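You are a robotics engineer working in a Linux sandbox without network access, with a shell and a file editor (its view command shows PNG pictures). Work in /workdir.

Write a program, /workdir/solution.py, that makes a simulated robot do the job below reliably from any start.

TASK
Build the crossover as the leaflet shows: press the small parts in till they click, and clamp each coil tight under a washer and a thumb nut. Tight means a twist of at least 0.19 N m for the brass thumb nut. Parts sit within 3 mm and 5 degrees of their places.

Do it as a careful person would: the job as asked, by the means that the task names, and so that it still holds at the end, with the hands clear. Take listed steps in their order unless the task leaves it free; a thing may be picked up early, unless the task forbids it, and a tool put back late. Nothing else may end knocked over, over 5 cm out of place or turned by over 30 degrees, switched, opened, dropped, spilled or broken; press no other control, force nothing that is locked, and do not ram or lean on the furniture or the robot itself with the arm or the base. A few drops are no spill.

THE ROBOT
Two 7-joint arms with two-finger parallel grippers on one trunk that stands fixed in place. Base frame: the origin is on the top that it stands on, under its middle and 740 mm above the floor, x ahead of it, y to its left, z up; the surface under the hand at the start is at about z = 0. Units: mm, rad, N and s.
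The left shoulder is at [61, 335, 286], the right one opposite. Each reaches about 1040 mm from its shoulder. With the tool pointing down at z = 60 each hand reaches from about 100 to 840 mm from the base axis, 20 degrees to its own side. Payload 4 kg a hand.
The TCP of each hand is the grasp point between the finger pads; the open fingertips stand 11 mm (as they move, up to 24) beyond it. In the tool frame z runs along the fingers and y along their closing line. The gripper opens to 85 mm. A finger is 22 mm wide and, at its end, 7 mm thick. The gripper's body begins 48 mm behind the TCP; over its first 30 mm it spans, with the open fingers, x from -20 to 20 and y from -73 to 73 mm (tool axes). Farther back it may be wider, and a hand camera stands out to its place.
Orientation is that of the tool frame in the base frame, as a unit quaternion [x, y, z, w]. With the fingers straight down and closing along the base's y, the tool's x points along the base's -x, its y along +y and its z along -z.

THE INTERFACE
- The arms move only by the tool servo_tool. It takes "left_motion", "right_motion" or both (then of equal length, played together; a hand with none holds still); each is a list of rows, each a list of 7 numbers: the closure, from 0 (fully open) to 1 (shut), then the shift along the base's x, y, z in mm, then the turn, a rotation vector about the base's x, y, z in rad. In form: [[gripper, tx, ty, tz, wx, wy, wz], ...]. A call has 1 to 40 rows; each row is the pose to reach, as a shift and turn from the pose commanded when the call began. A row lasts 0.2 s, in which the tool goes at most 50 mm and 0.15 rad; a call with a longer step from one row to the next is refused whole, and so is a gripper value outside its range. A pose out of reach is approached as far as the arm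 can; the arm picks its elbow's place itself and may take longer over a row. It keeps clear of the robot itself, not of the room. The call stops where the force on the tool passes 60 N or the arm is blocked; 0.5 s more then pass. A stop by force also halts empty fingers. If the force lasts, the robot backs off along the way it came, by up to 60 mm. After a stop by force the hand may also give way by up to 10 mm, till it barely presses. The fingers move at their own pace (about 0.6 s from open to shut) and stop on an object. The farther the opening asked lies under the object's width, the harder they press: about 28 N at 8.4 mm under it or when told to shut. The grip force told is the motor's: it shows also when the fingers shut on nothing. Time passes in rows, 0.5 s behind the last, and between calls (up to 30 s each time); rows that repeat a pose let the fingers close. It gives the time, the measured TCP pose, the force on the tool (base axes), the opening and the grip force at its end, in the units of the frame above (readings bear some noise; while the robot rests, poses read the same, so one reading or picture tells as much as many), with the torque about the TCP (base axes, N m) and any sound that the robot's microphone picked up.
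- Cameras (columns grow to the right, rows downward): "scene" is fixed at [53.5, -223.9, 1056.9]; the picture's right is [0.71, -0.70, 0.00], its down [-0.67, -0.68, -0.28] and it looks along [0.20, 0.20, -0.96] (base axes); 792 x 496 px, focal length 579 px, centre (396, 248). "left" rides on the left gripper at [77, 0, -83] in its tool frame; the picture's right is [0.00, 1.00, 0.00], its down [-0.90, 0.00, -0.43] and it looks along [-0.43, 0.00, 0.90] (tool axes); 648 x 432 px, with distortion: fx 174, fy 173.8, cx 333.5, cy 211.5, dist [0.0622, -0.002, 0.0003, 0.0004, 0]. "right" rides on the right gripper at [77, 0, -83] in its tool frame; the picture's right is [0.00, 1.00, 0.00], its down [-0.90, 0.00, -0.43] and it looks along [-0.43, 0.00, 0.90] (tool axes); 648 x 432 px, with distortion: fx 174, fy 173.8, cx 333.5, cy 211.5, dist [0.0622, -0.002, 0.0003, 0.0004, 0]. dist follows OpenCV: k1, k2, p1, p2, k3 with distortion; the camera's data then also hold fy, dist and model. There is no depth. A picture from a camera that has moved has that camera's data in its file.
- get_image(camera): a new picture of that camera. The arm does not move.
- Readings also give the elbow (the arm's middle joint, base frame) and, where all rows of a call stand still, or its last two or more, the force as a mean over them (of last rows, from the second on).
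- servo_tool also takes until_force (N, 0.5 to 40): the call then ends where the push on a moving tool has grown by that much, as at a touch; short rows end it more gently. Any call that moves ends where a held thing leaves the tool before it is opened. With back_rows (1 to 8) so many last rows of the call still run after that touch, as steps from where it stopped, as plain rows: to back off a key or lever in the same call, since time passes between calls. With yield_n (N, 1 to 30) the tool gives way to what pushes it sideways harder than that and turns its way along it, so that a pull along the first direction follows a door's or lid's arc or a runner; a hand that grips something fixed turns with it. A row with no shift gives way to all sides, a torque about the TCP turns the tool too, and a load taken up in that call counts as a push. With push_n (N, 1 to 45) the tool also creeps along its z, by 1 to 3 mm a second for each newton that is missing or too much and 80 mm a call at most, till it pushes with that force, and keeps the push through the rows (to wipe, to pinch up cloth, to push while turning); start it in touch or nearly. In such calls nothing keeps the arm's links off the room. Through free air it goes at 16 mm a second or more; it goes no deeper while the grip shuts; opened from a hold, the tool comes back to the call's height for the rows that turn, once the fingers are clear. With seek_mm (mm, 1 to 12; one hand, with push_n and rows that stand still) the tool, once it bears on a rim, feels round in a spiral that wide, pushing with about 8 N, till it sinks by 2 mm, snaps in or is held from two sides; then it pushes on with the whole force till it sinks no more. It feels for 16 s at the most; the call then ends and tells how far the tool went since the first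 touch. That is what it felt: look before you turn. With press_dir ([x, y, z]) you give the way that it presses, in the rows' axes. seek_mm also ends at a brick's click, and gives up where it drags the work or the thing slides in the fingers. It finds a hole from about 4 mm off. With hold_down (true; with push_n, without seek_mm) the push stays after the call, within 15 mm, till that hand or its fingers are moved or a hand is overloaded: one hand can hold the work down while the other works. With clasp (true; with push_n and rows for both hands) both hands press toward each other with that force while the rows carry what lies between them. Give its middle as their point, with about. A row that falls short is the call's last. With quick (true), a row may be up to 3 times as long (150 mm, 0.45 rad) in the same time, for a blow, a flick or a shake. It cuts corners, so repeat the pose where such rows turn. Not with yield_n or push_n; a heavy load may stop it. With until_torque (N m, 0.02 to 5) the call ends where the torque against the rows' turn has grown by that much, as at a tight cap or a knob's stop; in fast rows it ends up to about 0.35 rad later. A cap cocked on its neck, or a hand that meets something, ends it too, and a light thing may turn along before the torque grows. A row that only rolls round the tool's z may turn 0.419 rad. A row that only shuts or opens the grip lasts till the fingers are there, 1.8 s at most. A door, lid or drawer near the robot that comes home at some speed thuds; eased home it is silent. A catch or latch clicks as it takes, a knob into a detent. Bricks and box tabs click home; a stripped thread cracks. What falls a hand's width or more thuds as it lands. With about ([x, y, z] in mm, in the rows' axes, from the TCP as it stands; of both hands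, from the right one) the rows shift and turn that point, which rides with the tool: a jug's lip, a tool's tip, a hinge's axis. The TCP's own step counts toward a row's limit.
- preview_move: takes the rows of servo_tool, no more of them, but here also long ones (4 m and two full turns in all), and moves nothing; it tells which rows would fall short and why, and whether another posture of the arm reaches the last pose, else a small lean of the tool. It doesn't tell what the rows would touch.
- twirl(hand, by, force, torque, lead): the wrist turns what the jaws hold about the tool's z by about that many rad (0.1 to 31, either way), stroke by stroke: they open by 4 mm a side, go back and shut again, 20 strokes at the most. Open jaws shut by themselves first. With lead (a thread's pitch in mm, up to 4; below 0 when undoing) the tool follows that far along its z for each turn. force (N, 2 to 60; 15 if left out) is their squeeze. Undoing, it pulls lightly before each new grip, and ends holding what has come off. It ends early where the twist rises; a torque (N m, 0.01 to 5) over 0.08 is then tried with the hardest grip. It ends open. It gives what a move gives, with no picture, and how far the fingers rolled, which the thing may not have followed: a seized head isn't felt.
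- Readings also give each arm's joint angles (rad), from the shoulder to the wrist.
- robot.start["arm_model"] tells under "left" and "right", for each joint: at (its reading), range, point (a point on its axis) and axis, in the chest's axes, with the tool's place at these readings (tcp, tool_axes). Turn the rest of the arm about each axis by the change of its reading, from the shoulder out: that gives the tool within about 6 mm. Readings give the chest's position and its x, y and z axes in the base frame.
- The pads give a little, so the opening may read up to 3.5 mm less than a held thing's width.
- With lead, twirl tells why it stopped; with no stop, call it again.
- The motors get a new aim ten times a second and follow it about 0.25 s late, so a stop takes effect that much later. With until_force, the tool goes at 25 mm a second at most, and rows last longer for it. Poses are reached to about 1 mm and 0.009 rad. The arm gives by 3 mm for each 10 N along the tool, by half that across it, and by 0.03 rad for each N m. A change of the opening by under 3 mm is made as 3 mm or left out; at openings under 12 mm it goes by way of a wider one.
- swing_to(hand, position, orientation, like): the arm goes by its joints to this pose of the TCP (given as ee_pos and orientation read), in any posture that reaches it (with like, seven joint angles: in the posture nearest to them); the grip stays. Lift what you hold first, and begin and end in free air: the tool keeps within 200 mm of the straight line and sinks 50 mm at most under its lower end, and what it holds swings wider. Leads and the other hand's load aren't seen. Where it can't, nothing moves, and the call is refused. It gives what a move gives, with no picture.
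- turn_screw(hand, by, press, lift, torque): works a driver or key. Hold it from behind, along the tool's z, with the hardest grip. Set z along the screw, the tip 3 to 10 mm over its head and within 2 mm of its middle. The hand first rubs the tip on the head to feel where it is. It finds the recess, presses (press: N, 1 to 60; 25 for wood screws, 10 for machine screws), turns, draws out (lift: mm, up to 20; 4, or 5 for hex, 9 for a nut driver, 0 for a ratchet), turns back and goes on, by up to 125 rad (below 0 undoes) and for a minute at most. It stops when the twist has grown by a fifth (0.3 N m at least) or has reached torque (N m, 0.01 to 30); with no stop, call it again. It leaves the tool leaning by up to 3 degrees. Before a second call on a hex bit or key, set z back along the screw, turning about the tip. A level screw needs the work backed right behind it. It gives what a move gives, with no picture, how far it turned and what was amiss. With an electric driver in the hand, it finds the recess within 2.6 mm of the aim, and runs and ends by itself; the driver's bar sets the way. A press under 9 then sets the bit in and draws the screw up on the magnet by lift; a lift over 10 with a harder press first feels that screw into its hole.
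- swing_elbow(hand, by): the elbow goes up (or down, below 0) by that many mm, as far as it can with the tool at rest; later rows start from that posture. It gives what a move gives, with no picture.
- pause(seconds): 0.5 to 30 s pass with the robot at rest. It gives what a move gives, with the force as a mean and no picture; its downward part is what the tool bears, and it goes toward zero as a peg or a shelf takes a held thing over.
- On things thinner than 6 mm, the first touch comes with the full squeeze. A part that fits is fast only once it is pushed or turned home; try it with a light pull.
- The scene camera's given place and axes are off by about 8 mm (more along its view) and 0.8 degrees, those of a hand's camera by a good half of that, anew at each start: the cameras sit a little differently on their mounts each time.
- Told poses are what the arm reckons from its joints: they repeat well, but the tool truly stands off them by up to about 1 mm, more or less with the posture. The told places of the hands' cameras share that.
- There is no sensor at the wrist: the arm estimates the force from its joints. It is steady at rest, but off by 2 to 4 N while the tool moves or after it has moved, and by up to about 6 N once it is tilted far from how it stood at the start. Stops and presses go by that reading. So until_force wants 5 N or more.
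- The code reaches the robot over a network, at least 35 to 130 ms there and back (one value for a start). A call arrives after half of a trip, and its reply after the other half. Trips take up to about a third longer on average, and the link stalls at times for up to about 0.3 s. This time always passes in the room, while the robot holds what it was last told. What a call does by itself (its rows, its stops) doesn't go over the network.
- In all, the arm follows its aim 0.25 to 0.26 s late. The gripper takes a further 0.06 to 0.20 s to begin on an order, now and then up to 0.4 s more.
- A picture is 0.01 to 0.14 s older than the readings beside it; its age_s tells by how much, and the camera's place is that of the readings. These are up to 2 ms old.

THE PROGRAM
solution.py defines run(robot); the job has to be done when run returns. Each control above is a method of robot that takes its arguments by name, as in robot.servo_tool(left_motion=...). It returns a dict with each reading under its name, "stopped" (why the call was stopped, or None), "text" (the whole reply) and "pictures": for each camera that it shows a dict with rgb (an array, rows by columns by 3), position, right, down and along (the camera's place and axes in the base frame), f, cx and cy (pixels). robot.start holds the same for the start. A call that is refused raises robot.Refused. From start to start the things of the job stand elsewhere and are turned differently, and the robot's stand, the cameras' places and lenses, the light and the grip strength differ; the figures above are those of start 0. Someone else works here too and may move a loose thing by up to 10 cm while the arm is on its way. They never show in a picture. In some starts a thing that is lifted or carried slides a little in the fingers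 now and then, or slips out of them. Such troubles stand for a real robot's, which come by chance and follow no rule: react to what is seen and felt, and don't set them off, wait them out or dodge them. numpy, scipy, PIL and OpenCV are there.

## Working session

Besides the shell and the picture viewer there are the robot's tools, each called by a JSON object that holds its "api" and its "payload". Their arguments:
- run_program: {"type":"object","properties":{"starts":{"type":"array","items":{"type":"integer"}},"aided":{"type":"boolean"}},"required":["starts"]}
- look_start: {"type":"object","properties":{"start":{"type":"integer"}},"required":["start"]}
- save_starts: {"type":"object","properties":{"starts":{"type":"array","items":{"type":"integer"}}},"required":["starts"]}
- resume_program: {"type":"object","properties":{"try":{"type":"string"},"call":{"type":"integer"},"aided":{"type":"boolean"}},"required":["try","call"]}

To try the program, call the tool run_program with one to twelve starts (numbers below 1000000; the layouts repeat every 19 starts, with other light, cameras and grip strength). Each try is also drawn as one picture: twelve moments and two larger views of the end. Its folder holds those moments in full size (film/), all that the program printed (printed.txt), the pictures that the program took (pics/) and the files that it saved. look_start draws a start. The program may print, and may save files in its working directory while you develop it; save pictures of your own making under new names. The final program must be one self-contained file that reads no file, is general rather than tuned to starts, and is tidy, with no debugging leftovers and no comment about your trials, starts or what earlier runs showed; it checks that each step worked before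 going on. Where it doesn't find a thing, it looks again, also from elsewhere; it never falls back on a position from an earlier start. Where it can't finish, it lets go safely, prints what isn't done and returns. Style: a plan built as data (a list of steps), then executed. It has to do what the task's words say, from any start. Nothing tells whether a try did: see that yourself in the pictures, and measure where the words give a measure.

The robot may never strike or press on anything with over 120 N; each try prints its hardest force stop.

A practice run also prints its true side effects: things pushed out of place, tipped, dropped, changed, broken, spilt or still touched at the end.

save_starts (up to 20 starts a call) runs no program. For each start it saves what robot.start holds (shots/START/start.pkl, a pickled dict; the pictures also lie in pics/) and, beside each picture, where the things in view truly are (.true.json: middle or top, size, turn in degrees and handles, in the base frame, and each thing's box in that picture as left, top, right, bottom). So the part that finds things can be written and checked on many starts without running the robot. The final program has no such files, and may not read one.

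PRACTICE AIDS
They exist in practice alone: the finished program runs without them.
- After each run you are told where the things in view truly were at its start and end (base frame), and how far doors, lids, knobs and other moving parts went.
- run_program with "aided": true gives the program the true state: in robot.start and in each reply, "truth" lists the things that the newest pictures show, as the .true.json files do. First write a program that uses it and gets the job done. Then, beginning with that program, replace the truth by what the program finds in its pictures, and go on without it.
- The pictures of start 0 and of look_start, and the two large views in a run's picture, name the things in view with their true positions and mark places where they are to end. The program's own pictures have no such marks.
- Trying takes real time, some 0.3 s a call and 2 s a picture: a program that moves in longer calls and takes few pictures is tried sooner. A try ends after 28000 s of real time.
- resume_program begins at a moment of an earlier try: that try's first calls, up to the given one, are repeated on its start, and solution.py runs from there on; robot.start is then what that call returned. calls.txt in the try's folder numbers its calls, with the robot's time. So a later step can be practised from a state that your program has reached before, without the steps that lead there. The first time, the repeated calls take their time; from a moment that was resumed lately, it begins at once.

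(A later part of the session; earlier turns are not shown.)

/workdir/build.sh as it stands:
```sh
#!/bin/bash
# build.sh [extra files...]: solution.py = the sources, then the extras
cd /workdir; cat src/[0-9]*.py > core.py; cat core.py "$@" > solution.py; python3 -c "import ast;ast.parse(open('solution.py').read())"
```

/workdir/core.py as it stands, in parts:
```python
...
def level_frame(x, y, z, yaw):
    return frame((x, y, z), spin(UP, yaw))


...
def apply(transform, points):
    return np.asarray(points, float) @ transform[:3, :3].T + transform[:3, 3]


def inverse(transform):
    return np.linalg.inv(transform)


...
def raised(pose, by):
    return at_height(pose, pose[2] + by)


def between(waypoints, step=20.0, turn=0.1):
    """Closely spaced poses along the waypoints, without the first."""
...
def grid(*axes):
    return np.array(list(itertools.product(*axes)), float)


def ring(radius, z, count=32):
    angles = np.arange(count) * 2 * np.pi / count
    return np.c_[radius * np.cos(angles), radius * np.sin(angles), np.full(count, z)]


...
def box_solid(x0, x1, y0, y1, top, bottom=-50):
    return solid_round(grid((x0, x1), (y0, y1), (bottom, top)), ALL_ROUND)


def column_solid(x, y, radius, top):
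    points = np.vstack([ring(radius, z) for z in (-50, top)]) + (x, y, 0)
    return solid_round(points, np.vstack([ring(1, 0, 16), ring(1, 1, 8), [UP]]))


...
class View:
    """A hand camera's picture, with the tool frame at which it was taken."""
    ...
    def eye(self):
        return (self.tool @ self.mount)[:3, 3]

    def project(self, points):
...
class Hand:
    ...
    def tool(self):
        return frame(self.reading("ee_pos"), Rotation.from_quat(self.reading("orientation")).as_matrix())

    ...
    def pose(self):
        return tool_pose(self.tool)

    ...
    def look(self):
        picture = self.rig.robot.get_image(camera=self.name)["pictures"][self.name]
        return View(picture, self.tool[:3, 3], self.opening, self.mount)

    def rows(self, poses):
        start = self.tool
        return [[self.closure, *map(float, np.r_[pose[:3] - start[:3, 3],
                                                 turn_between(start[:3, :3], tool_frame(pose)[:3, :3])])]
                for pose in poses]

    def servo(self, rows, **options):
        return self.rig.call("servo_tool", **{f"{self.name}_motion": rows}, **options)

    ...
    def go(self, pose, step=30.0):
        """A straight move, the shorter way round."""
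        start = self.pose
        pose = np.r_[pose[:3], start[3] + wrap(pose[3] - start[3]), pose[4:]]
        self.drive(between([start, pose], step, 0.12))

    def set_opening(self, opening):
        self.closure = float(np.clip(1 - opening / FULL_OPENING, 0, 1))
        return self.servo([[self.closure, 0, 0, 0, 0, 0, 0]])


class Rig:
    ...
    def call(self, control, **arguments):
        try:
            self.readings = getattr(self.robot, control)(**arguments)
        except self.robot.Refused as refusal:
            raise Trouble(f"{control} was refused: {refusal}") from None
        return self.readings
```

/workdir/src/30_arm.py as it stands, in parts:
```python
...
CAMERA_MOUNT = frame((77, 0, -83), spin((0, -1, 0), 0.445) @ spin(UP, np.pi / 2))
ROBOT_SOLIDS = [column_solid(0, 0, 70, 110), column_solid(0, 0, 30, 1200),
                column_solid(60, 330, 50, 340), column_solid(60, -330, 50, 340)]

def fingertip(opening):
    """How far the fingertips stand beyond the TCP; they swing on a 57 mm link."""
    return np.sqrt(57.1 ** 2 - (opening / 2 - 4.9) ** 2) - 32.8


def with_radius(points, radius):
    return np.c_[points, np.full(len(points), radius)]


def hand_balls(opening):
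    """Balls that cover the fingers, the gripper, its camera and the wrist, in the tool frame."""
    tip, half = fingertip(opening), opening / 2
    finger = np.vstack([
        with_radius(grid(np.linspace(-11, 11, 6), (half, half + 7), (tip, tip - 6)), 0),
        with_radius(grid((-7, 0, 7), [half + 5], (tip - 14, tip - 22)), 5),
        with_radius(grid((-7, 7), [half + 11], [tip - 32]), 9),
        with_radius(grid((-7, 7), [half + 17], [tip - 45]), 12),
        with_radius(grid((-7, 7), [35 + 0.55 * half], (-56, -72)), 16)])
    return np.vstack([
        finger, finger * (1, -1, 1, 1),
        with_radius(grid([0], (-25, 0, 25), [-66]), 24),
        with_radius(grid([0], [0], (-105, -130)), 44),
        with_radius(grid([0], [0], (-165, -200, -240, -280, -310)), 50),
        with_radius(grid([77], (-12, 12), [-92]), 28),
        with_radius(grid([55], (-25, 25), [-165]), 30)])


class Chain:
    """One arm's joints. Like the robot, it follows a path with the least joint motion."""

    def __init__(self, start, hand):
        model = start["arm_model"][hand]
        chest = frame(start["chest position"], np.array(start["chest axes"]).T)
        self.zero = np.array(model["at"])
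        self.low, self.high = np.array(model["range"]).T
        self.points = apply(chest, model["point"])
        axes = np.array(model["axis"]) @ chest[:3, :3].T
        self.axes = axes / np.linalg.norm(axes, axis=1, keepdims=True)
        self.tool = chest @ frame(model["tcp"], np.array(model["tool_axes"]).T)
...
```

View /workdir/v/hand1.png

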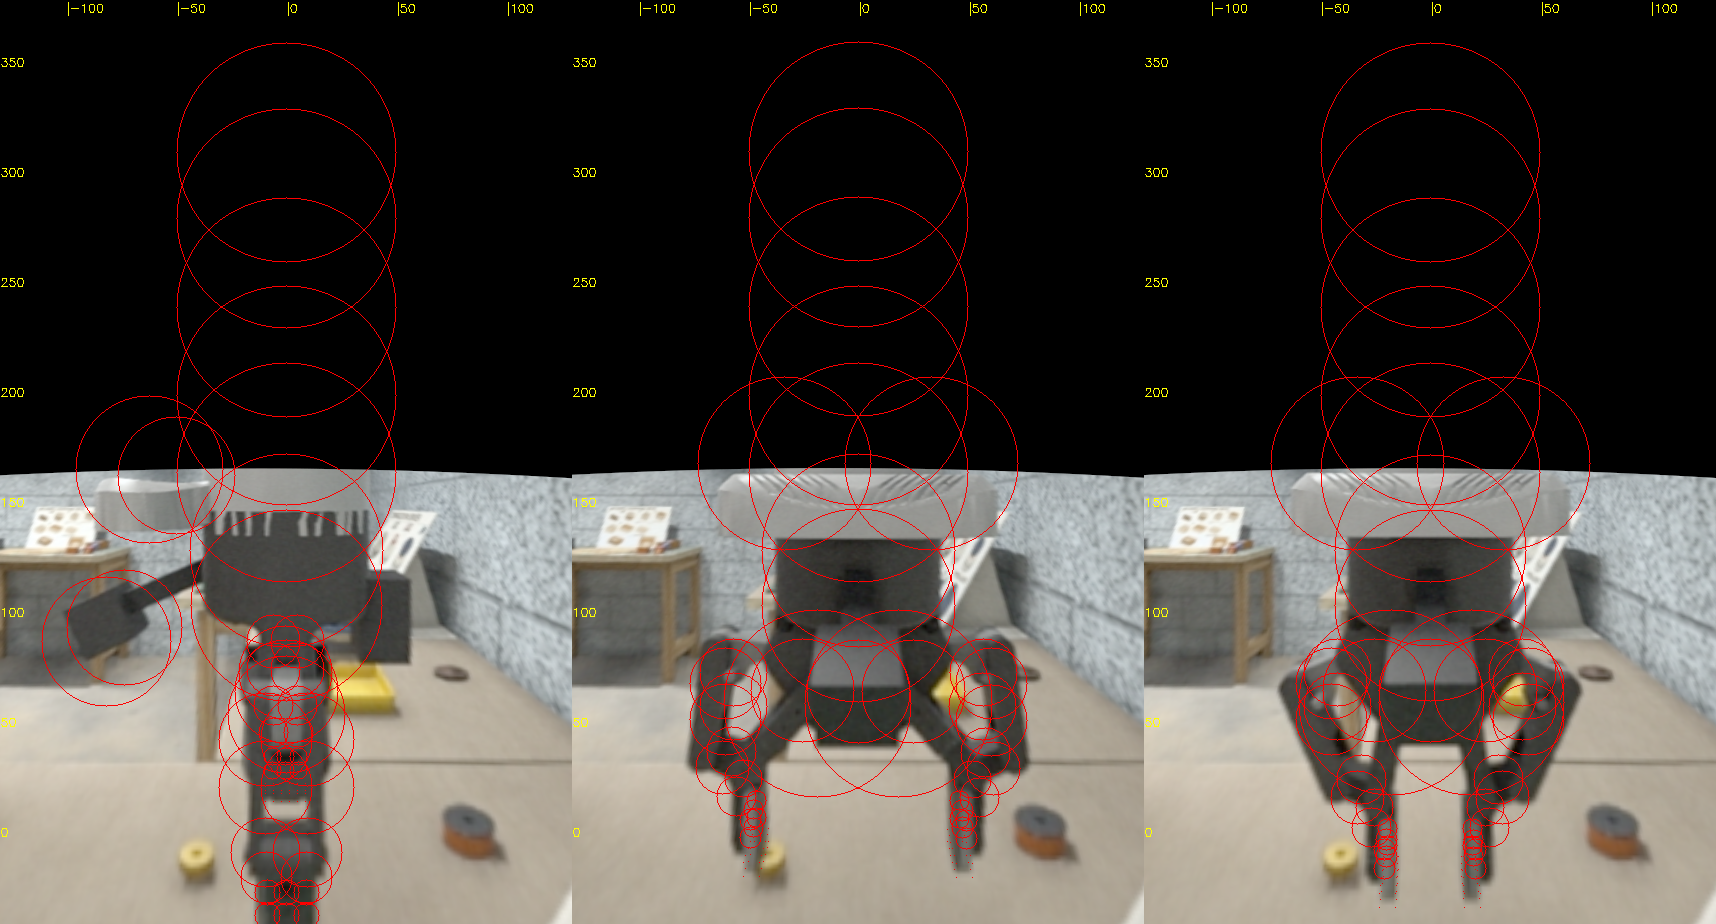

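View /workdir/v/hand2.png

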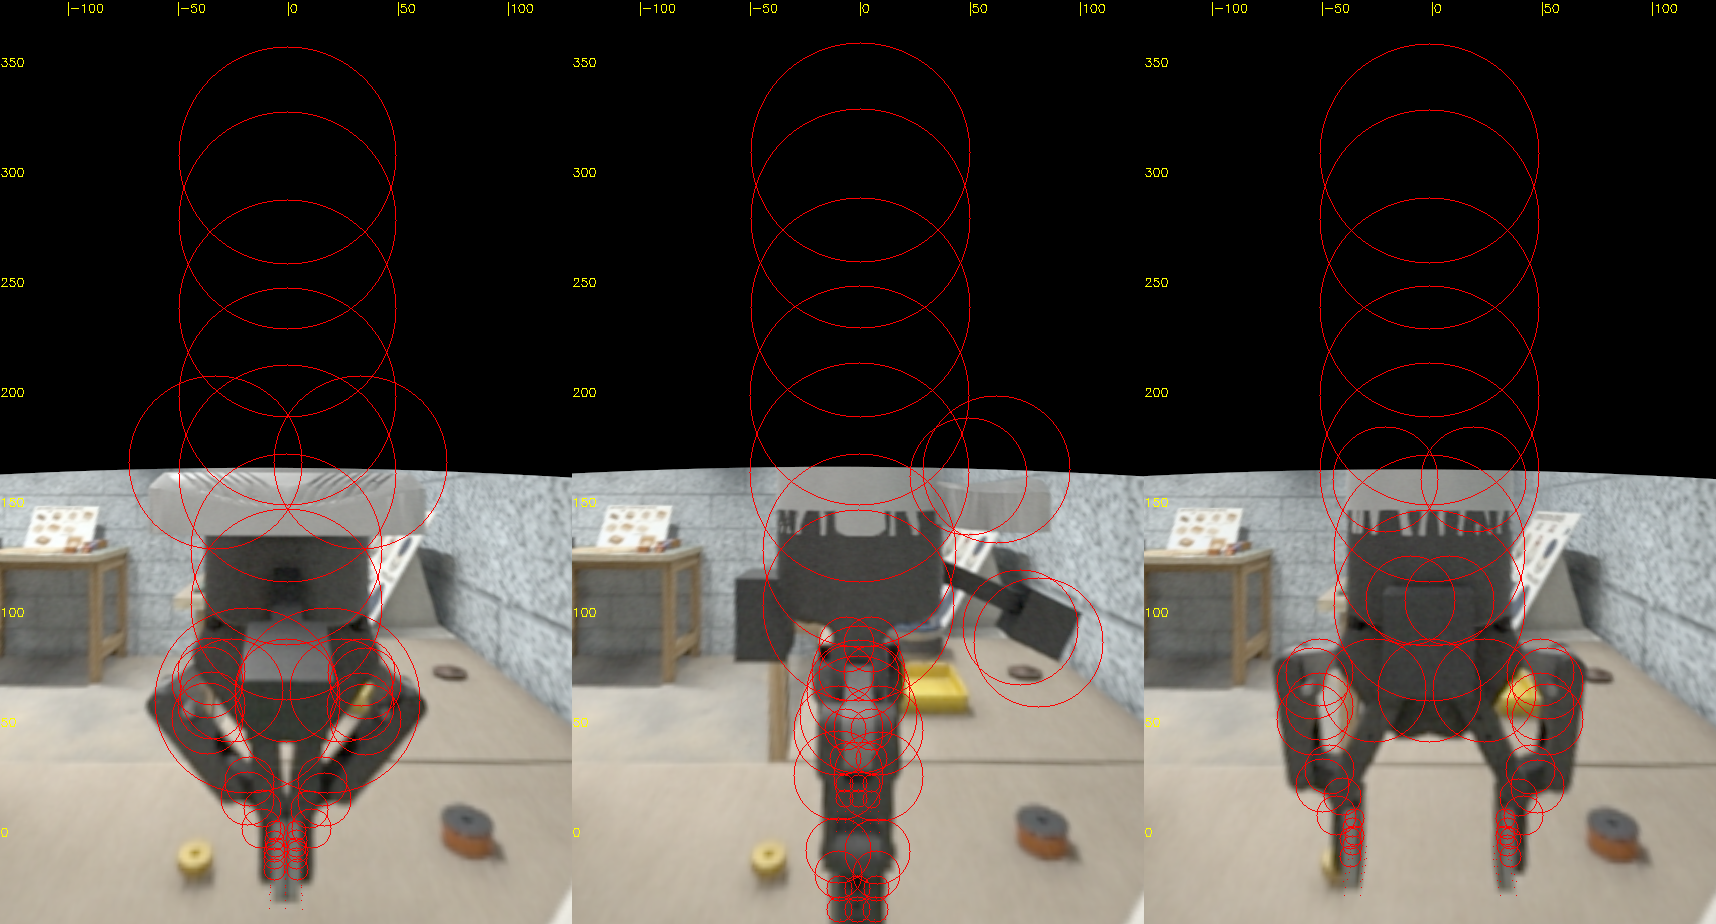

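View /workdir/v/m.png

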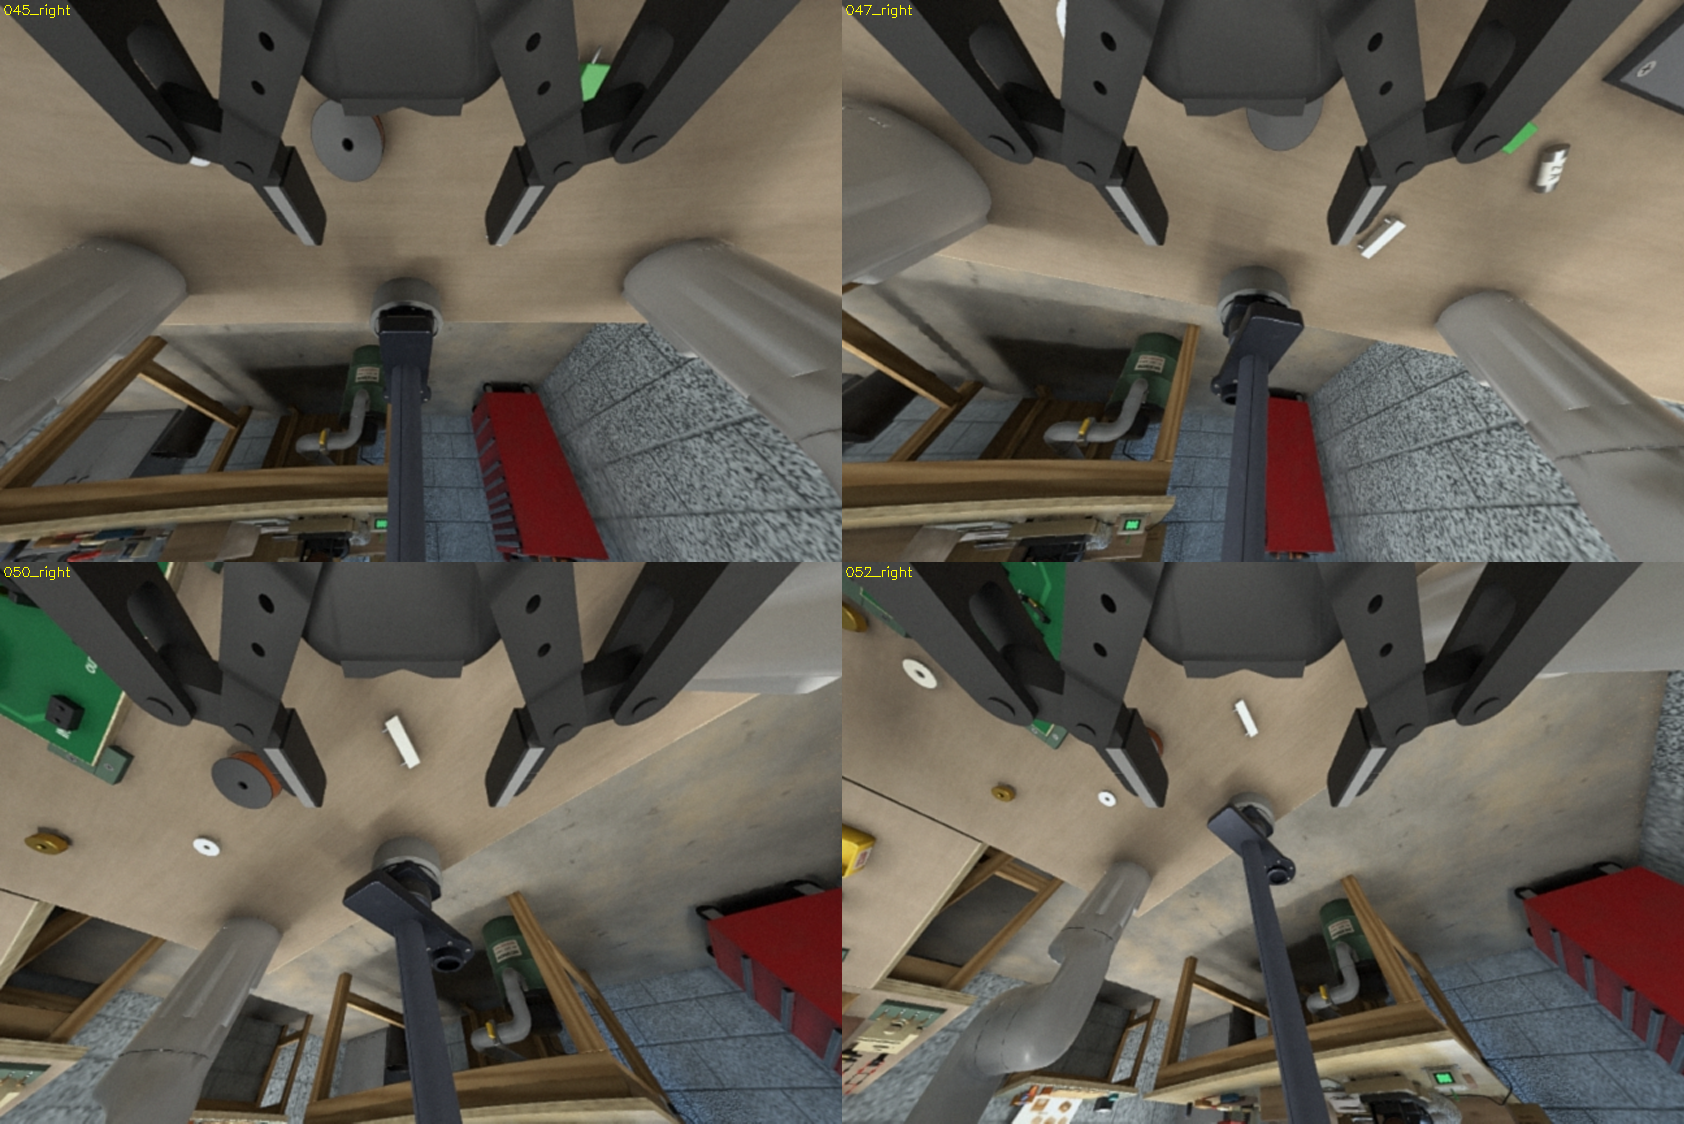

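```bash
cd /workdir && cat > dev.py <<'E'
import pickle,cv2,numpy as np,json,glob
import core
from core import *
np.set_printoptions(suppress=True,linewidth=160,precision=2)
def mk(d,mount=None):
    v=View.__new__(View); v.__dict__.update(d); v.rgb=v.rgb.astype(np.float32)
    if mount is not None: v.mount=mount
    return v
def ray(v,px):
    K=np.array([[v.focal[0],0,v.centre[0]],[0,v.focal[1],v.centre[1]],[0,0,1]])
    u=cv2.undistortPointsIter(np.array([[px]],float),K,v.dist,None,None,(3,50,1e-9))[0,0]
    d=(v.tool@v.mount)[:3,:3]@np.r_[u,1]; return d/np.linalg.norm(d)
def tri(vs,pxs):
    A=np.zeros((3,3));b=np.zeros(3)
    for v,p in zip(vs,pxs):
        d=ray(v,p);M=np.eye(3)-np.outer(d,d);A+=M;b+=M@v.eye
    x=np.linalg.solve(A,b); return x,[np.round(v.project(x)-p,1).tolist() for v,p in zip(vs,pxs)]
E
cat > t7.py <<'E'
from dev import *
log=pickle.load(open('runs/007_start0/log.pkl','rb'))
cal=pickle.load(open('runs/006_start0/log.pkl','rb'))['cal']
vs=[mk(d,cal['right'][0]) for d in log['post']]
def un(p,i): return np.array([647.5-(p[0]-842*(i%2))/1.3, 431.5-(p[1]-562*(i//2))/1.3])
for name,pts in (('FL',{0:(380,317),2:(345,897),3:(1208,825)}),('FR',{0:(432,316),2:(380,871),3:(1231,805)}),('pole',{2:(412,925),3:(1252,848)})):
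    print(name,tri([vs[i] for i in pts],[un(p,i) for i,p in pts.items()]))
ims=[]
for v in vs:
    im=cv2.resize(v.rgb[...,::-1].astype(np.uint8),None,fx=3,fy=3,interpolation=cv2.INTER_CUBIC)
    P=np.vstack([ring(40,0),ring(40,45),grid((-60,70),(-25,25),(95,110)),grid((-15,15),(-15,15),np.arange(110,400,20))])
    for p in v.project(P): cv2.circle(im,tuple(((p+.5)*3).astype(int)),2,(0,0,255),-1)
    ims.append(cv2.rotate(im[100:750,700:1300],1))
cv2.imwrite('v/m.png',np.hstack(ims[:3]))
E
python3 t7.py
```

```text
FL (array([67.55, 29.63, 89.03]), [[1.9, -2.7], [-0.5, 1.8], [0.0, 0.9]])
FR (array([ 68.76, -23.53,  87.72]), [[1.6, -1.9], [0.0, 0.9], [-0.3, 1.0]])
pole (array([-11.12,   1.55,  99.04]), [[0.3, -0.0], [-0.2, 0.0]])
```

View /workdir/v/m.png

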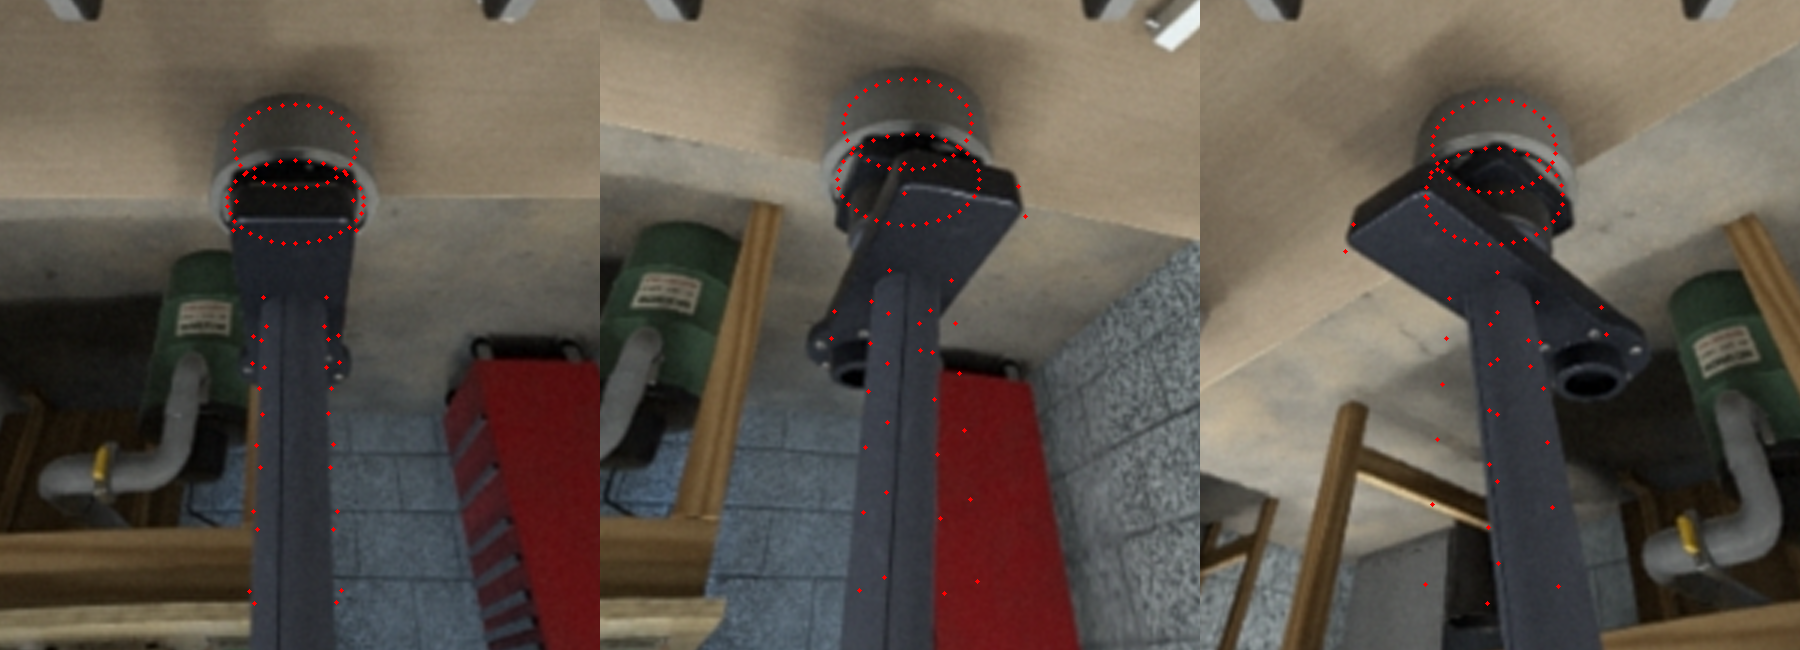

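```bash
cd /workdir && python3 - <<'E'
s=open('src/30_arm.py').read()
a=s.index('ROBOT_SOLIDS'); b=s.index('\n\n\ndef fingertip')
s=s[:a]+'''ROBOT_SOLIDS = [column_solid(0, 0, 49, 70), box_solid(-130, 70, -29, 29, 93, 68), column_solid(-25, 0, 22, 1200),
                column_solid(60, 330, 48, 340), column_solid(60, -330, 48, 340)]'''+s[b:]
a=s.index('    finger = np.vstack(['); b=s.index('\n\n\nclass Chain')
s=s[:a]+'''    knuckle, elbow = np.array([0, half + 21, tip - 48]), np.array([0, 50 + 0.25 * half, -64 - 0.5 * half])
    links = np.linspace(knuckle, elbow, 4)
    finger = np.vstack([
        with_radius(grid(np.linspace(-11, 11, 6), (half, half + 7), (tip, tip - 7)), 0),
        with_radius(grid((-6, 0, 6), [half + 6], (tip - 15, tip - 23, tip - 31)), 6),
        with_radius(grid((-10, 10), [half + 8], [tip - 45]), 10),
        with_radius(np.vstack([links + (x, 0, 0) for x in (-5, 5)]), 11)])
    return np.vstack([
        finger, finger * (1, -1, 1, 1),
        with_radius(grid([0], (-25, 0, 25), [-70]), 23),
        with_radius(grid([0], [0], [-122]), 43),
        with_radius(grid([0], [0], (-160, -200, -240, -280, -310)), 49),
        with_radius(grid([-48], (-12, 12), (-87, -111)), 12),
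        with_radius(grid((72, 88), (-11, 11), [-95]), 17),
        with_radius(grid([58], (-26, 0, 26), [-152]), 24)])'''+s[b:]
open('src/30_arm.py','w').write(s)
E
cat > x3.py <<'E'

import pickle
def truth(rig,h,name,near):
    t=rig.robot.get_image(camera=h.name)['truth']
    c=[o for o in t if name in o['name']]
    o=min(c,key=lambda o:np.linalg.norm(np.array(o['middle'][:2])-near[:2])); print(o); return o
def brief(r): 
    print({k:v for k,v in r.items() if k not in('pictures','text','truth','arm_model') and not k.startswith(('right' if HAND=='left' else 'left','chest')) and 'joint' not in k and 'elbow' not in k})
HAND='left'
def run(robot):
    rig=Rig(robot); L,R=rig.hands
    cal=pickle.load(open('/workdir/runs/006_start0/log.pkl','rb'))['cal'] if 0 else None
    B=level_frame(390.9,19.66,0,-np.pi/2+.002); C=B@inverse(level_frame(390,20,0,-np.pi/2))
    h=L; R.go(np.array([300,-380,335,0,0,0]))
    for name,p,w,H,seat,low,yaw in (('coil',(207,44),54,26,12,8,.0),('washer',(197,178),28,8,38,1.5,0.3),('nut',(311,302),26,15,46,4,0)):
        p=apply(C,(*p,0)); z=low+fingertip(w)
        h.go(np.array([p[0],p[1],120,yaw,0,0])); h.set_opening(w+16)
        h.go(np.array([p[0],p[1],z+25,yaw,0,0])); h.look(); h.go(np.array([p[0],p[1],z,yaw,0,0]),10)
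        brief(h.set_opening(w-10)); h.look()
        h.go(raised(h.pose,80)); s=apply(B,(-80,38,0))
        h.go(np.array([s[0],s[1],z+75,0,0,0])); h.go(np.array([s[0],s[1],z+57,0,0,0]),10); h.look(); print(h.pose,s)
        r=h.servo(h.rows(between([h.pose,np.array([s[0],s[1],z+seat-2,0,0,0])],2.5)),until_force=10); brief(r); print('bottom at',h.pose[2]-z)
        h.look(); truth(rig,h,name,s)
        if name!='nut':
            h.set_opening(w+8); h.go(raised(h.pose,60))
    print(rig.readings['text'])
    for i in range(3):
        r=rig.call('twirl',hand='left',by=31,force=15,torque=.3,lead=1.0); brief(r); truth(rig,h,name,s)
    print(rig.readings['text'])
    h.go(raised(h.pose,60)); h.look()
E
./build.sh x3.py
```

```text
(no output)
```

{"api": "run_program", "payload": {"starts": [0], "aided": true}}

```text
start 0: the program crashed; ended at 19 s after 15 calls; force stops 0; side effects: xo large coil is still touched; picture: runs/008_start0/film.png
truly, at the start (base frame, mm): large copper coil middle [207.0, 44.0, 13.0], turned 41.0 degrees; nylon clamp washer middle [429.0, 192.0, 4.0], turned -27.0 degrees; small copper coil middle [531.0, 335.0, 10.0], turned 8.0 degrees; nylon clamp washer middle [197.0, 178.0, 4.0], turned -165.0 degrees; brass thumb nut middle [485.0, 184.0, 8.0], turned 79.0 degrees; brass thumb nut middle [311.0, 302.0, 8.0], turned 37.0 degrees; red capacitor middle [482.0, -258.0, 25.0], turned -42.0 degrees; yellow capacitor middle [265.0, -360.0, 10.0], turned -149.0 degrees; blue capacitor middle [543.0, -306.0, 8.0], turned -144.0 degrees; cartridge fuse middle [226.0, -199.0, 6.0], turned -132.0 degrees; ceramic resistor middle [410.0, -376.0, 7.0], turned -151.0 degrees; ceramic resistor middle [131.0, -104.0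, 7.0], turned -11.0 degrees; terminal plug middle [241.0, -134.0, 8.0], turned -97.0 degrees; terminal plug middle [416.0, -154.0, 8.0], turned 99.0 degrees; leaflet middle [640.0, 27.0, 133.0], turned -89.0 degrees; crossover board middle [390.0, 20.0, 27.0], turned -90.0 degrees
truly, at the end (base frame, mm): large copper coil middle [428.0, 99.0, 25.0], turned 41.0 degrees; nylon clamp washer middle [429.0, 192.0, 4.0], turned -27.0 degrees; small copper coil middle [531.0, 335.0, 10.0], turned 8.0 degrees; nylon clamp washer middle [197.0, 178.0, 4.0], turned -165.0 degrees; brass thumb nut middle [485.0, 184.0, 8.0], turned 79.0 degrees; brass thumb nut middle [311.0, 302.0, 8.0], turned 37.0 degrees; red capacitor middle [482.0, -258.0, 25.0], turned -42.0 degrees; yellow capacitor middle [265.0, -360.0, 10.0], turned -149.0 degrees; blue capacitor middle [543.0, -306.0, 8.0], turned -144.0 degrees; cartridge fuse middle [226.0, -199.0, 6.0], turned -132.0 degrees; ceramic resistor middle [410.0, -376.0, 7.0], turned -151.0 degrees; ceramic resistor middle [131.0, -104.0, 7.0], turned -11.0 degrees; terminal plug middle [241.0, -134.0, 8.0], turned -97.0 degrees; terminal plug middle [416.0, -154.0, 8.0], turned 99.0 degrees; crossover board middle [390.0, 20.0, 27.0], turned -90.0 degrees; leaflet middle [640.0, 27.0, 133.0], turned -89.0 degrees
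{'stopped': None, 'time': 9.8, 'left_ee_pos': [207.6, 43.1, 28.0], 'left_orientation': [0.004, 1.0, -0.001, 0.0], 'left_contact_force': [-1.0, 2.4, 2.2], 'left_mean force': [-0.75, 2.74, 2.11], 'left_wrist_torque': [-0.29, -0.11, -0.12], 'left_grip_width': 52.9, 'left_grasp_force': 22.7}
[ 4.27900000e+02  9.90000000e+01  8.51000000e+01 -0.00000000e+00
 -0.00000000e+00 -1.99999933e-03] [428.73992411  99.73583995   0.        ]
{'stopped': None, 'time': 18.9, 'left_ee_pos': [428.9, 99.3, 39.9], 'left_orientation': [0.0, 1.0, -0.002, -0.001], 'left_contact_force': [-2.5, 2.2, 6.1], 'left_wrist_torque': [-0.28, -0.29, -0.09], 'left_grip_width': 52.9, 'left_grasp_force': 22.7}
bottom at 12.050213675647264
Traceback (most recent call last):
  File "solution.py", line 585, in run
    h.look(); truth(rig,h,name,s)
              ~~~~~^^^^^^^^^^^^^^
  File "solution.py", line 568, in truth
    o=min(c,key=lambda o:np.linalg.norm(np.array(o['middle'][:2])-near[:2])); print(o); return o
  File "solution.py", line 568, in <lambda>
    o=min(c,key=lambda o:np.linalg.norm(np.array(o['middle'][:2])-near[:2])); print(o); return o
                                                 ~^^^^^^^^^^
KeyError: 'middle'
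```

```bash
cd /workdir && head -c 1500 shots/0/pics/*left.true.json; cat runs/008_start0/calls.txt | cut -c1-150; sed -i "s/np.array(o\['middle'\]\[:2\])/np.array(pos(o)[:2])/" x3.py; sed -i "s/^HAND='left'/def pos(o): return next(v for k,v in o.items() if k.startswith(('middle','top')))\nHAND='left'/" x3.py; ./build.sh x3.py
```

```text
{"time_s": 0.0, "things": [{"name": "large copper coil", "centre": [207.0, 44.0, 13.0], "size": [54.0, 54.0, 26.0], "yaw": 41.0, "tilt": 0, "foot_top_z": [0.0, 26.0], "box": [280, -12, 321, 17]}, {"name": "nylon clamp washer", "centre": [429.0, 192.0, 4.0], "size": [28.0, 28.0, 8.0], "yaw": -27.0, "tilt": 0, "foot_top_z": [0.0, 8.0], "box": [378, 151, 393, 166]}, {"name": "small copper coil", "centre": [531.0, 335.0, 10.0], "size": [42.0, 42.0, 20.0], "yaw": 8.0, "tilt": 0, "foot_top_z": [0.0, 20.0], "box": [434, 195, 460, 216]}, {"name": "nylon clamp washer", "centre": [197.0, 178.0, 4.0], "size": [28.0, 28.0, 8.0], "yaw": -165.0, "tilt": 0, "foot_top_z": [0.0, 8.0], "box": [392, -13, 404, -8]}, {"name": "brass thumb nut", "centre": [485.0, 184.0, 8.0], "size": [26.0, 26.0, 15.0], "yaw": 79.0, "tilt": 0, "foot_top_z": [0.0, 15.0], "box": [371, 180, 385, 193]}, {"name": "brass thumb nut", "centre": [311.0, 302.0, 8.0], "size": [26.0, 26.0, 15.0], "yaw": 37.0, "tilt": 0, "foot_top_z": [0.0, 15.0], "box": [455, 68, 479, 91]}, {"name": "red capacitor", "centre": [482.0, -258.0, 25.0], "size": [46.0, 26.0, 26.0], "yaw": -42.0, "tilt": 0, "foot_top_z": [12.0, 38.0], "box": [139, 173, 168, 200]}, {"name": "yellow capacitor", "centre": [265.0, -360.0, 10.0], "size": [38.0, 20.0, 20.0], "yaw": -149.0, "tilt": 0, "foot_top_z": [0.0, 20.0], "box": [-39, -4, 29, 47]}, {"name": "blue capacitor", "centre": [543.0, -306.0, 8.0], "size": [30.0, 16.0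, 16.0], "yaw": -144.0, "tilt": 0, "foot_t1 2.0 s servo_tool
2 4.6 s servo_tool
3 6.0 s servo_tool
4 7.2 s servo_tool
5 7.3 s get_image
6 8.6 s servo_tool
7 9.8 s servo_tool
8 9.9 s get_image
9 11.1 s servo_tool
10 13.3 s servo_tool
11 14.4 s servo_tool
12 14.5 s get_image
13 18.9 s servo_tool
14 19.0 s get_image
15 19.1 s get_image
```

{"api": "run_program", "payload": {"starts": [0], "aided": true}}

```text
start 0: the program crashed; ended at 19 s after 15 calls; force stops 0; side effects: xo large coil is still touched; picture: runs/009_start0/film.png
truly, at the start (base frame, mm): large copper coil middle [207.0, 44.0, 13.0], turned 41.0 degrees; nylon clamp washer middle [429.0, 192.0, 4.0], turned -27.0 degrees; small copper coil middle [531.0, 335.0, 10.0], turned 8.0 degrees; nylon clamp washer middle [197.0, 178.0, 4.0], turned -165.0 degrees; brass thumb nut middle [485.0, 184.0, 8.0], turned 79.0 degrees; brass thumb nut middle [311.0, 302.0, 8.0], turned 37.0 degrees; red capacitor middle [482.0, -258.0, 25.0], turned -42.0 degrees; yellow capacitor middle [265.0, -360.0, 10.0], turned -149.0 degrees; blue capacitor middle [543.0, -306.0, 8.0], turned -144.0 degrees; cartridge fuse middle [226.0, -199.0, 6.0], turned -132.0 degrees; ceramic resistor middle [410.0, -376.0, 7.0], turned -151.0 degrees; ceramic resistor middle [131.0, -104.0, 7.0], turned -11.0 degrees; terminal plug middle [241.0, -134.0, 8.0], turned -97.0 degrees; terminal plug middle [416.0, -154.0, 8.0], turned 99.0 degrees; leaflet middle [640.0, 27.0, 133.0], turned -89.0 degrees; crossover board middle [390.0, 20.0, 27.0], turned -90.0 degrees
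truly, at the end (base frame, mm): large copper coil middle [427.0, 100.0, 25.0], turned 41.0 degrees; nylon clamp washer middle [429.0, 192.0, 4.0], turned -27.0 degrees; small copper coil middle [531.0, 335.0, 10.0], turned 8.0 degrees; nylon clamp washer middle [197.0, 178.0, 4.0], turned -165.0 degrees; brass thumb nut middle [485.0, 184.0, 8.0], turned 79.0 degrees; brass thumb nut middle [311.0, 302.0, 8.0], turned 37.0 degrees; red capacitor middle [482.0, -258.0, 25.0], turned -42.0 degrees; yellow capacitor middle [265.0, -360.0, 10.0], turned -149.0 degrees; blue capacitor middle [543.0, -306.0, 8.0], turned -144.0 degrees; cartridge fuse middle [226.0, -199.0, 6.0], turned -132.0 degrees; ceramic resistor middle [410.0, -376.0, 7.0], turned -151.0 degrees; ceramic resistor middle [131.0, -104.0, 7.0], turned -11.0 degrees; terminal plug middle [241.0, -134.0, 8.0], turned -97.0 degrees; terminal plug middle [416.0, -154.0, 8.0], turned 99.0 degrees; crossover board middle [390.0, 20.0, 27.0], turned -90.0 degrees; leaflet middle [640.0, 27.0, 133.0], turned -89.0 degrees
{'stopped': None, 'time': 10.0, 'left_ee_pos': [207.8, 43.5, 27.8], 'left_orientation': [-0.003, 1.0, -0.002, 0.001], 'left_contact_force': [-1.2, 1.4, 1.4], 'left_mean force': [-1.09, 1.48, 1.72], 'left_wrist_torque': [-0.24, -0.22, -0.14], 'left_grip_width': 52.9, 'left_grasp_force': 23.0}
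[ 4.28600000e+02  9.98000000e+01  8.49000000e+01 -5.99596412e-03
  3.99396279e-03  2.01197319e-03] [428.73992411  99.73583995   0.        ]
{'stopped': None, 'time': 19.0, 'left_ee_pos': [429.2, 100.1, 39.7], 'left_orientation': [0.003, 1.0, -0.002, -0.001], 'left_contact_force': [-3.6, 1.6, 4.8], 'left_wrist_torque': [-0.25, -0.5, -0.15], 'left_grip_width': 52.9, 'left_grasp_force': 23.0}
bottom at 11.850213675647268
Traceback (most recent call last):
  File "solution.py", line 586, in run
    h.look(); truth(rig,h,name,s)
              ~~~~~^^^^^^^^^^^^^^
  File "solution.py", line 568, in truth
    o=min(c,key=lambda o:np.linalg.norm(np.array(pos(o)[:2])-near[:2])); print(o); return o
  File "solution.py", line 568, in <lambda>
    o=min(c,key=lambda o:np.linalg.norm(np.array(pos(o)[:2])-near[:2])); print(o); return o
                                                 ~~~^^^
  File "solution.py", line 571, in pos
    def pos(o): return next(v for k,v in o.items() if k.startswith(('middle','top')))
                       ~~~~^^^^^^^^^^^^^^^^^^^^^^^^^^^^^^^^^^^^^^^^^^^^^^^^^^^^^^^^^^
StopIteration
```

```bash
cd /workdir && sed -i "s/^def pos(o).*/def pos(o): return o['centre']/" x3.py; ./build.sh x3.py
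```

```text
(no output)
```

{"api": "run_program", "payload": {"starts": [0], "aided": true}}

```text
start 0: the program crashed; ended at 26 s after 20 calls; force stops 0; side effects: none; picture: runs/010_start0/film.png
truly, at the start (base frame, mm): large copper coil middle [207.0, 44.0, 13.0], turned 41.0 degrees; nylon clamp washer middle [429.0, 192.0, 4.0], turned -27.0 degrees; small copper coil middle [531.0, 335.0, 10.0], turned 8.0 degrees; nylon clamp washer middle [197.0, 178.0, 4.0], turned -165.0 degrees; brass thumb nut middle [485.0, 184.0, 8.0], turned 79.0 degrees; brass thumb nut middle [311.0, 302.0, 8.0], turned 37.0 degrees; red capacitor middle [482.0, -258.0, 25.0], turned -42.0 degrees; yellow capacitor middle [265.0, -360.0, 10.0], turned -149.0 degrees; blue capacitor middle [543.0, -306.0, 8.0], turned -144.0 degrees; cartridge fuse middle [226.0, -199.0, 6.0], turned -132.0 degrees; ceramic resistor middle [410.0, -376.0, 7.0], turned -151.0 degrees; ceramic resistor middle [131.0, -104.0, 7.0], turned -11.0 degrees; terminal plug middle [241.0, -134.0, 8.0], turned -97.0 degrees; terminal plug middle [416.0, -154.0, 8.0], turned 99.0 degrees; leaflet middle [640.0, 27.0, 133.0], turned -89.0 degrees; crossover board middle [390.0, 20.0, 27.0], turned -90.0 degrees
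truly, at the end (base frame, mm): large copper coil middle [428.0, 99.0, 25.0], turned 42.0 degrees; nylon clamp washer middle [429.0, 192.0, 4.0], turned -27.0 degrees; small copper coil middle [531.0, 335.0, 10.0], turned 8.0 degrees; nylon clamp washer middle [197.0, 178.0, 4.0], turned -165.0 degrees; brass thumb nut middle [485.0, 184.0, 8.0], turned 79.0 degrees; brass thumb nut middle [311.0, 302.0, 8.0], turned 37.0 degrees; red capacitor middle [482.0, -258.0, 25.0], turned -42.0 degrees; yellow capacitor middle [265.0, -360.0, 10.0], turned -149.0 degrees; blue capacitor middle [543.0, -306.0, 8.0], turned -144.0 degrees; cartridge fuse middle [226.0, -199.0, 6.0], turned -132.0 degrees; ceramic resistor middle [410.0, -376.0, 7.0], turned -151.0 degrees; ceramic resistor middle [131.0, -104.0, 7.0], turned -11.0 degrees; terminal plug middle [241.0, -134.0, 8.0], turned -97.0 degrees; terminal plug middle [416.0, -154.0, 8.0], turned 99.0 degrees; crossover board middle [390.0, 20.0, 27.0], turned -90.0 degrees; spine board middle [390.0, -436.0, 50.0], turned 0.0 degrees
{'stopped': None, 'time': 9.8, 'left_ee_pos': [207.6, 43.1, 28.0], 'left_orientation': [0.004, 1.0, -0.001, 0.0], 'left_contact_force': [-1.0, 2.4, 2.2], 'left_mean force': [-0.75, 2.74, 2.11], 'left_wrist_torque': [-0.29, -0.11, -0.12], 'left_grip_width': 52.9, 'left_grasp_force': 22.7}
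[ 4.27900000e+02  9.90000000e+01  8.51000000e+01 -0.00000000e+00
 -0.00000000e+00 -1.99999933e-03] [428.73992411  99.73583995   0.        ]
{'stopped': None, 'time': 18.9, 'left_ee_pos': [428.9, 99.3, 39.9], 'left_orientation': [0.0, 1.0, -0.002, -0.001], 'left_contact_force': [-2.5, 2.2, 6.1], 'left_wrist_torque': [-0.28, -0.29, -0.09], 'left_grip_width': 52.9, 'left_grasp_force': 22.7}
bottom at 12.050213675647264
{'name': 'large copper coil', 'centre': [428.0, 99.0, 25.0], 'size': [54.0, 54.0, 26.0], 'yaw': 41.0, 'tilt': 0, 'foot_top_z': [12.0, 38.0]}
Traceback (most recent call last):
  File "solution.py", line 581, in run
    h.go(np.array([p[0],p[1],z+25,yaw,0,0])); h.look(); h.go(np.array([p[0],p[1],z,yaw,0,0]),10)
    ~~~~^^^^^^^^^^^^^^^^^^^^^^^^^^^^^^^^^^^^
  File "solution.py", line 544, in go
    self.drive(between([start, pose], step, 0.12))
    ~~~~~~~~~~^^^^^^^^^^^^^^^^^^^^^^^^^^^^^^^^^^^^
  File "solution.py", line 538, in drive
    raise Trouble(f"the {self.name} hand fell short")
<run_path>.Trouble: the left hand fell short
```

```bash
cd /workdir && sed -i "s/('washer',(197,178),28,8,38,1.5,0.3),('nut',(311,302),26,15,46,4,0)/('washer',(429,192),28,8,38,1.5,.6),('nut',(485,184),26,15,46,4,0)/" x3.py; ./build.sh x3.py
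```

```text
(no output)
```

{"api": "run_program", "payload": {"starts": [0], "aided": true}}

```text
start 0: the program ran to its end; ended at 235 s after 55 calls; force stops 0; side effects: none; picture: runs/011_start0/film.png
truly, at the start (base frame, mm): large copper coil middle [207.0, 44.0, 13.0], turned 41.0 degrees; nylon clamp washer middle [429.0, 192.0, 4.0], turned -27.0 degrees; small copper coil middle [531.0, 335.0, 10.0], turned 8.0 degrees; nylon clamp washer middle [197.0, 178.0, 4.0], turned -165.0 degrees; brass thumb nut middle [485.0, 184.0, 8.0], turned 79.0 degrees; brass thumb nut middle [311.0, 302.0, 8.0], turned 37.0 degrees; red capacitor middle [482.0, -258.0, 25.0], turned -42.0 degrees; yellow capacitor middle [265.0, -360.0, 10.0], turned -149.0 degrees; blue capacitor middle [543.0, -306.0, 8.0], turned -144.0 degrees; cartridge fuse middle [226.0, -199.0, 6.0], turned -132.0 degrees; ceramic resistor middle [410.0, -376.0, 7.0], turned -151.0 degrees; ceramic resistor middle [131.0, -104.0, 7.0], turned -11.0 degrees; terminal plug middle [241.0, -134.0, 8.0], turned -97.0 degrees; terminal plug middle [416.0, -154.0, 8.0], turned 99.0 degrees; leaflet middle [640.0, 27.0, 133.0], turned -89.0 degrees; crossover board middle [390.0, 20.0, 27.0], turned -90.0 degrees
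truly, at the end (base frame, mm): large copper coil middle [427.0, 100.0, 25.0], turned 41.0 degrees; nylon clamp washer middle [428.0, 100.0, 42.0], turned -61.0 degrees; small copper coil middle [531.0, 335.0, 10.0], turned 8.0 degrees; nylon clamp washer middle [197.0, 178.0, 4.0], turned -165.0 degrees; brass thumb nut middle [428.0, 100.0, 53.0], turned 29.0 degrees; brass thumb nut middle [311.0, 302.0, 8.0], turned 37.0 degrees; red capacitor middle [482.0, -258.0, 25.0], turned -42.0 degrees; yellow capacitor middle [265.0, -360.0, 10.0], turned -149.0 degrees; blue capacitor middle [543.0, -306.0, 8.0], turned -144.0 degrees; cartridge fuse middle [226.0, -199.0, 6.0], turned -132.0 degrees; ceramic resistor middle [410.0, -376.0, 7.0], turned -151.0 degrees; ceramic resistor middle [131.0, -104.0, 7.0], turned -11.0 degrees; terminal plug middle [241.0, -134.0, 8.0], turned -97.0 degrees; terminal plug middle [416.0, -154.0, 8.0], turned 99.0 degrees; crossover board middle [390.0, 20.0, 27.0], turned -90.0 degrees; leaflet middle [640.0, 27.0, 133.0], turned -89.0 degrees
t hand): the force on the tool changed by as much as was asked; the commanded pose now lies on the row's line, as far along as the tool got
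{'stopped': None, 'time': 108.9, 'left_ee_pos': [428.4, 99.5, 81.7], 'left_orientation': [0.577, 0.817, 0.006, 0.0], 'left_contact_force': [-1.6, 1.4, 1.7], 'left_mean force': [-1.54, 1.41, 1.7], 'left_wrist_torque': [-0.24, -0.31, -0.14], 'left_grip_width': 38.4, 'left_grasp_force': 0.0, 'fingers rolled': 13.788, 'strokes': 5}
{'name': 'brass thumb nut', 'centre': [428.0, 100.0, 57.0], 'size': [26.0, 26.0, 15.0], 'yaw': 5.0, 'tilt': 0, 'foot_top_z': [50.0, 65.0]}
{'stopped': None, 'time': 180.7, 'left_ee_pos': [428.8, 99.4, 79.8], 'left_orientation': [0.581, 0.814, 0.006, 0.001], 'left_contact_force': [0.7, 1.7, 1.7], 'left_mean force': [0.53, 1.5, 1.72], 'left_wrist_torque': [-0.29, 0.05, -0.17], 'left_grip_width': 38.4, 'left_grasp_force': 0.0, 'fingers rolled': 15.708, 'strokes': 6}
{'name': 'brass thumb nut', 'centre': [428.0, 100.0, 55.0], 'size': [26.0, 26.0, 15.0], 'yaw': -176.0, 'tilt': 0, 'foot_top_z': [47.0, 62.0]}
{'stopped': 'the twist at the wrist rose to the torque asked for', 'time': 233.7, 'left_ee_pos': [428.0, 100.2, 79.6], 'left_orientation': [-0.094, 0.996, 0.0, 0.008], 'left_contact_force': [-1.3, 2.4, 3.5], 'left_mean force': [-1.13, 2.33, 3.42], 'left_wrist_torque': [-0.27, -0.18, -0.02], 'left_grip_width': 38.4, 'left_grasp_force': 0.1, 'fingers rolled': 8.587, 'strokes': 5}
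{'name': 'brass thumb nut', 'centre': [428.0, 100.0, 53.0], 'size': [26.0, 26.0, 15.0], 'yaw': 29.0, 'tilt': 0, 'foot_top_z': [46.0, 61.0]}
time: 233.7
left_ee_pos: [428.0, 100.2, 79.6]
left_orientation: [-0.094, 0.996, 0.0, 0.008]
left_contact_force: [-1.3, 2.4, 3.5]
left_mean force: [-1.13, 2.33, 3.42]
left_wrist_torque: [-0.27, -0.18, -0.02]
left_grip_width: 38.4
left_grasp_force: 0.1
left_joint angles: [0.072, 0.737, -0.752, 1.859, 0.698, 0.817, 1.759]
left_elbow: [339.0, 317.0, 599.9]
right_ee_pos: [299.7, -379.7, 334.8]
right_orientation: [-0.001, 1.0, 0.0, 0.001]
right_contact_force: [-0.5, 0.4, -0.5]
right_mean force: [-0.29, 0.39, -0.47]
right_wrist_torque: [0.0, -0.13, 0.05]
right_grip_width: 85.1
right_grasp_force: 0.0
right_joint angles: [-1.587, 0.592, -2.098, 1.885, 0.504, 1.58, 2.553]
right_elbow: [40.9, -560.1, 638.0]
chest position: [-0.0, 0.3, 285.6]
chest axes: [[1.0, 0.0, 0.0], [0.0, 1.0, 0.0], [0.0, 0.0, 1.0]]
fingers rolled: 8.587
strokes: 5
stopped: the twist at the wrist rose to the torque asked for
```

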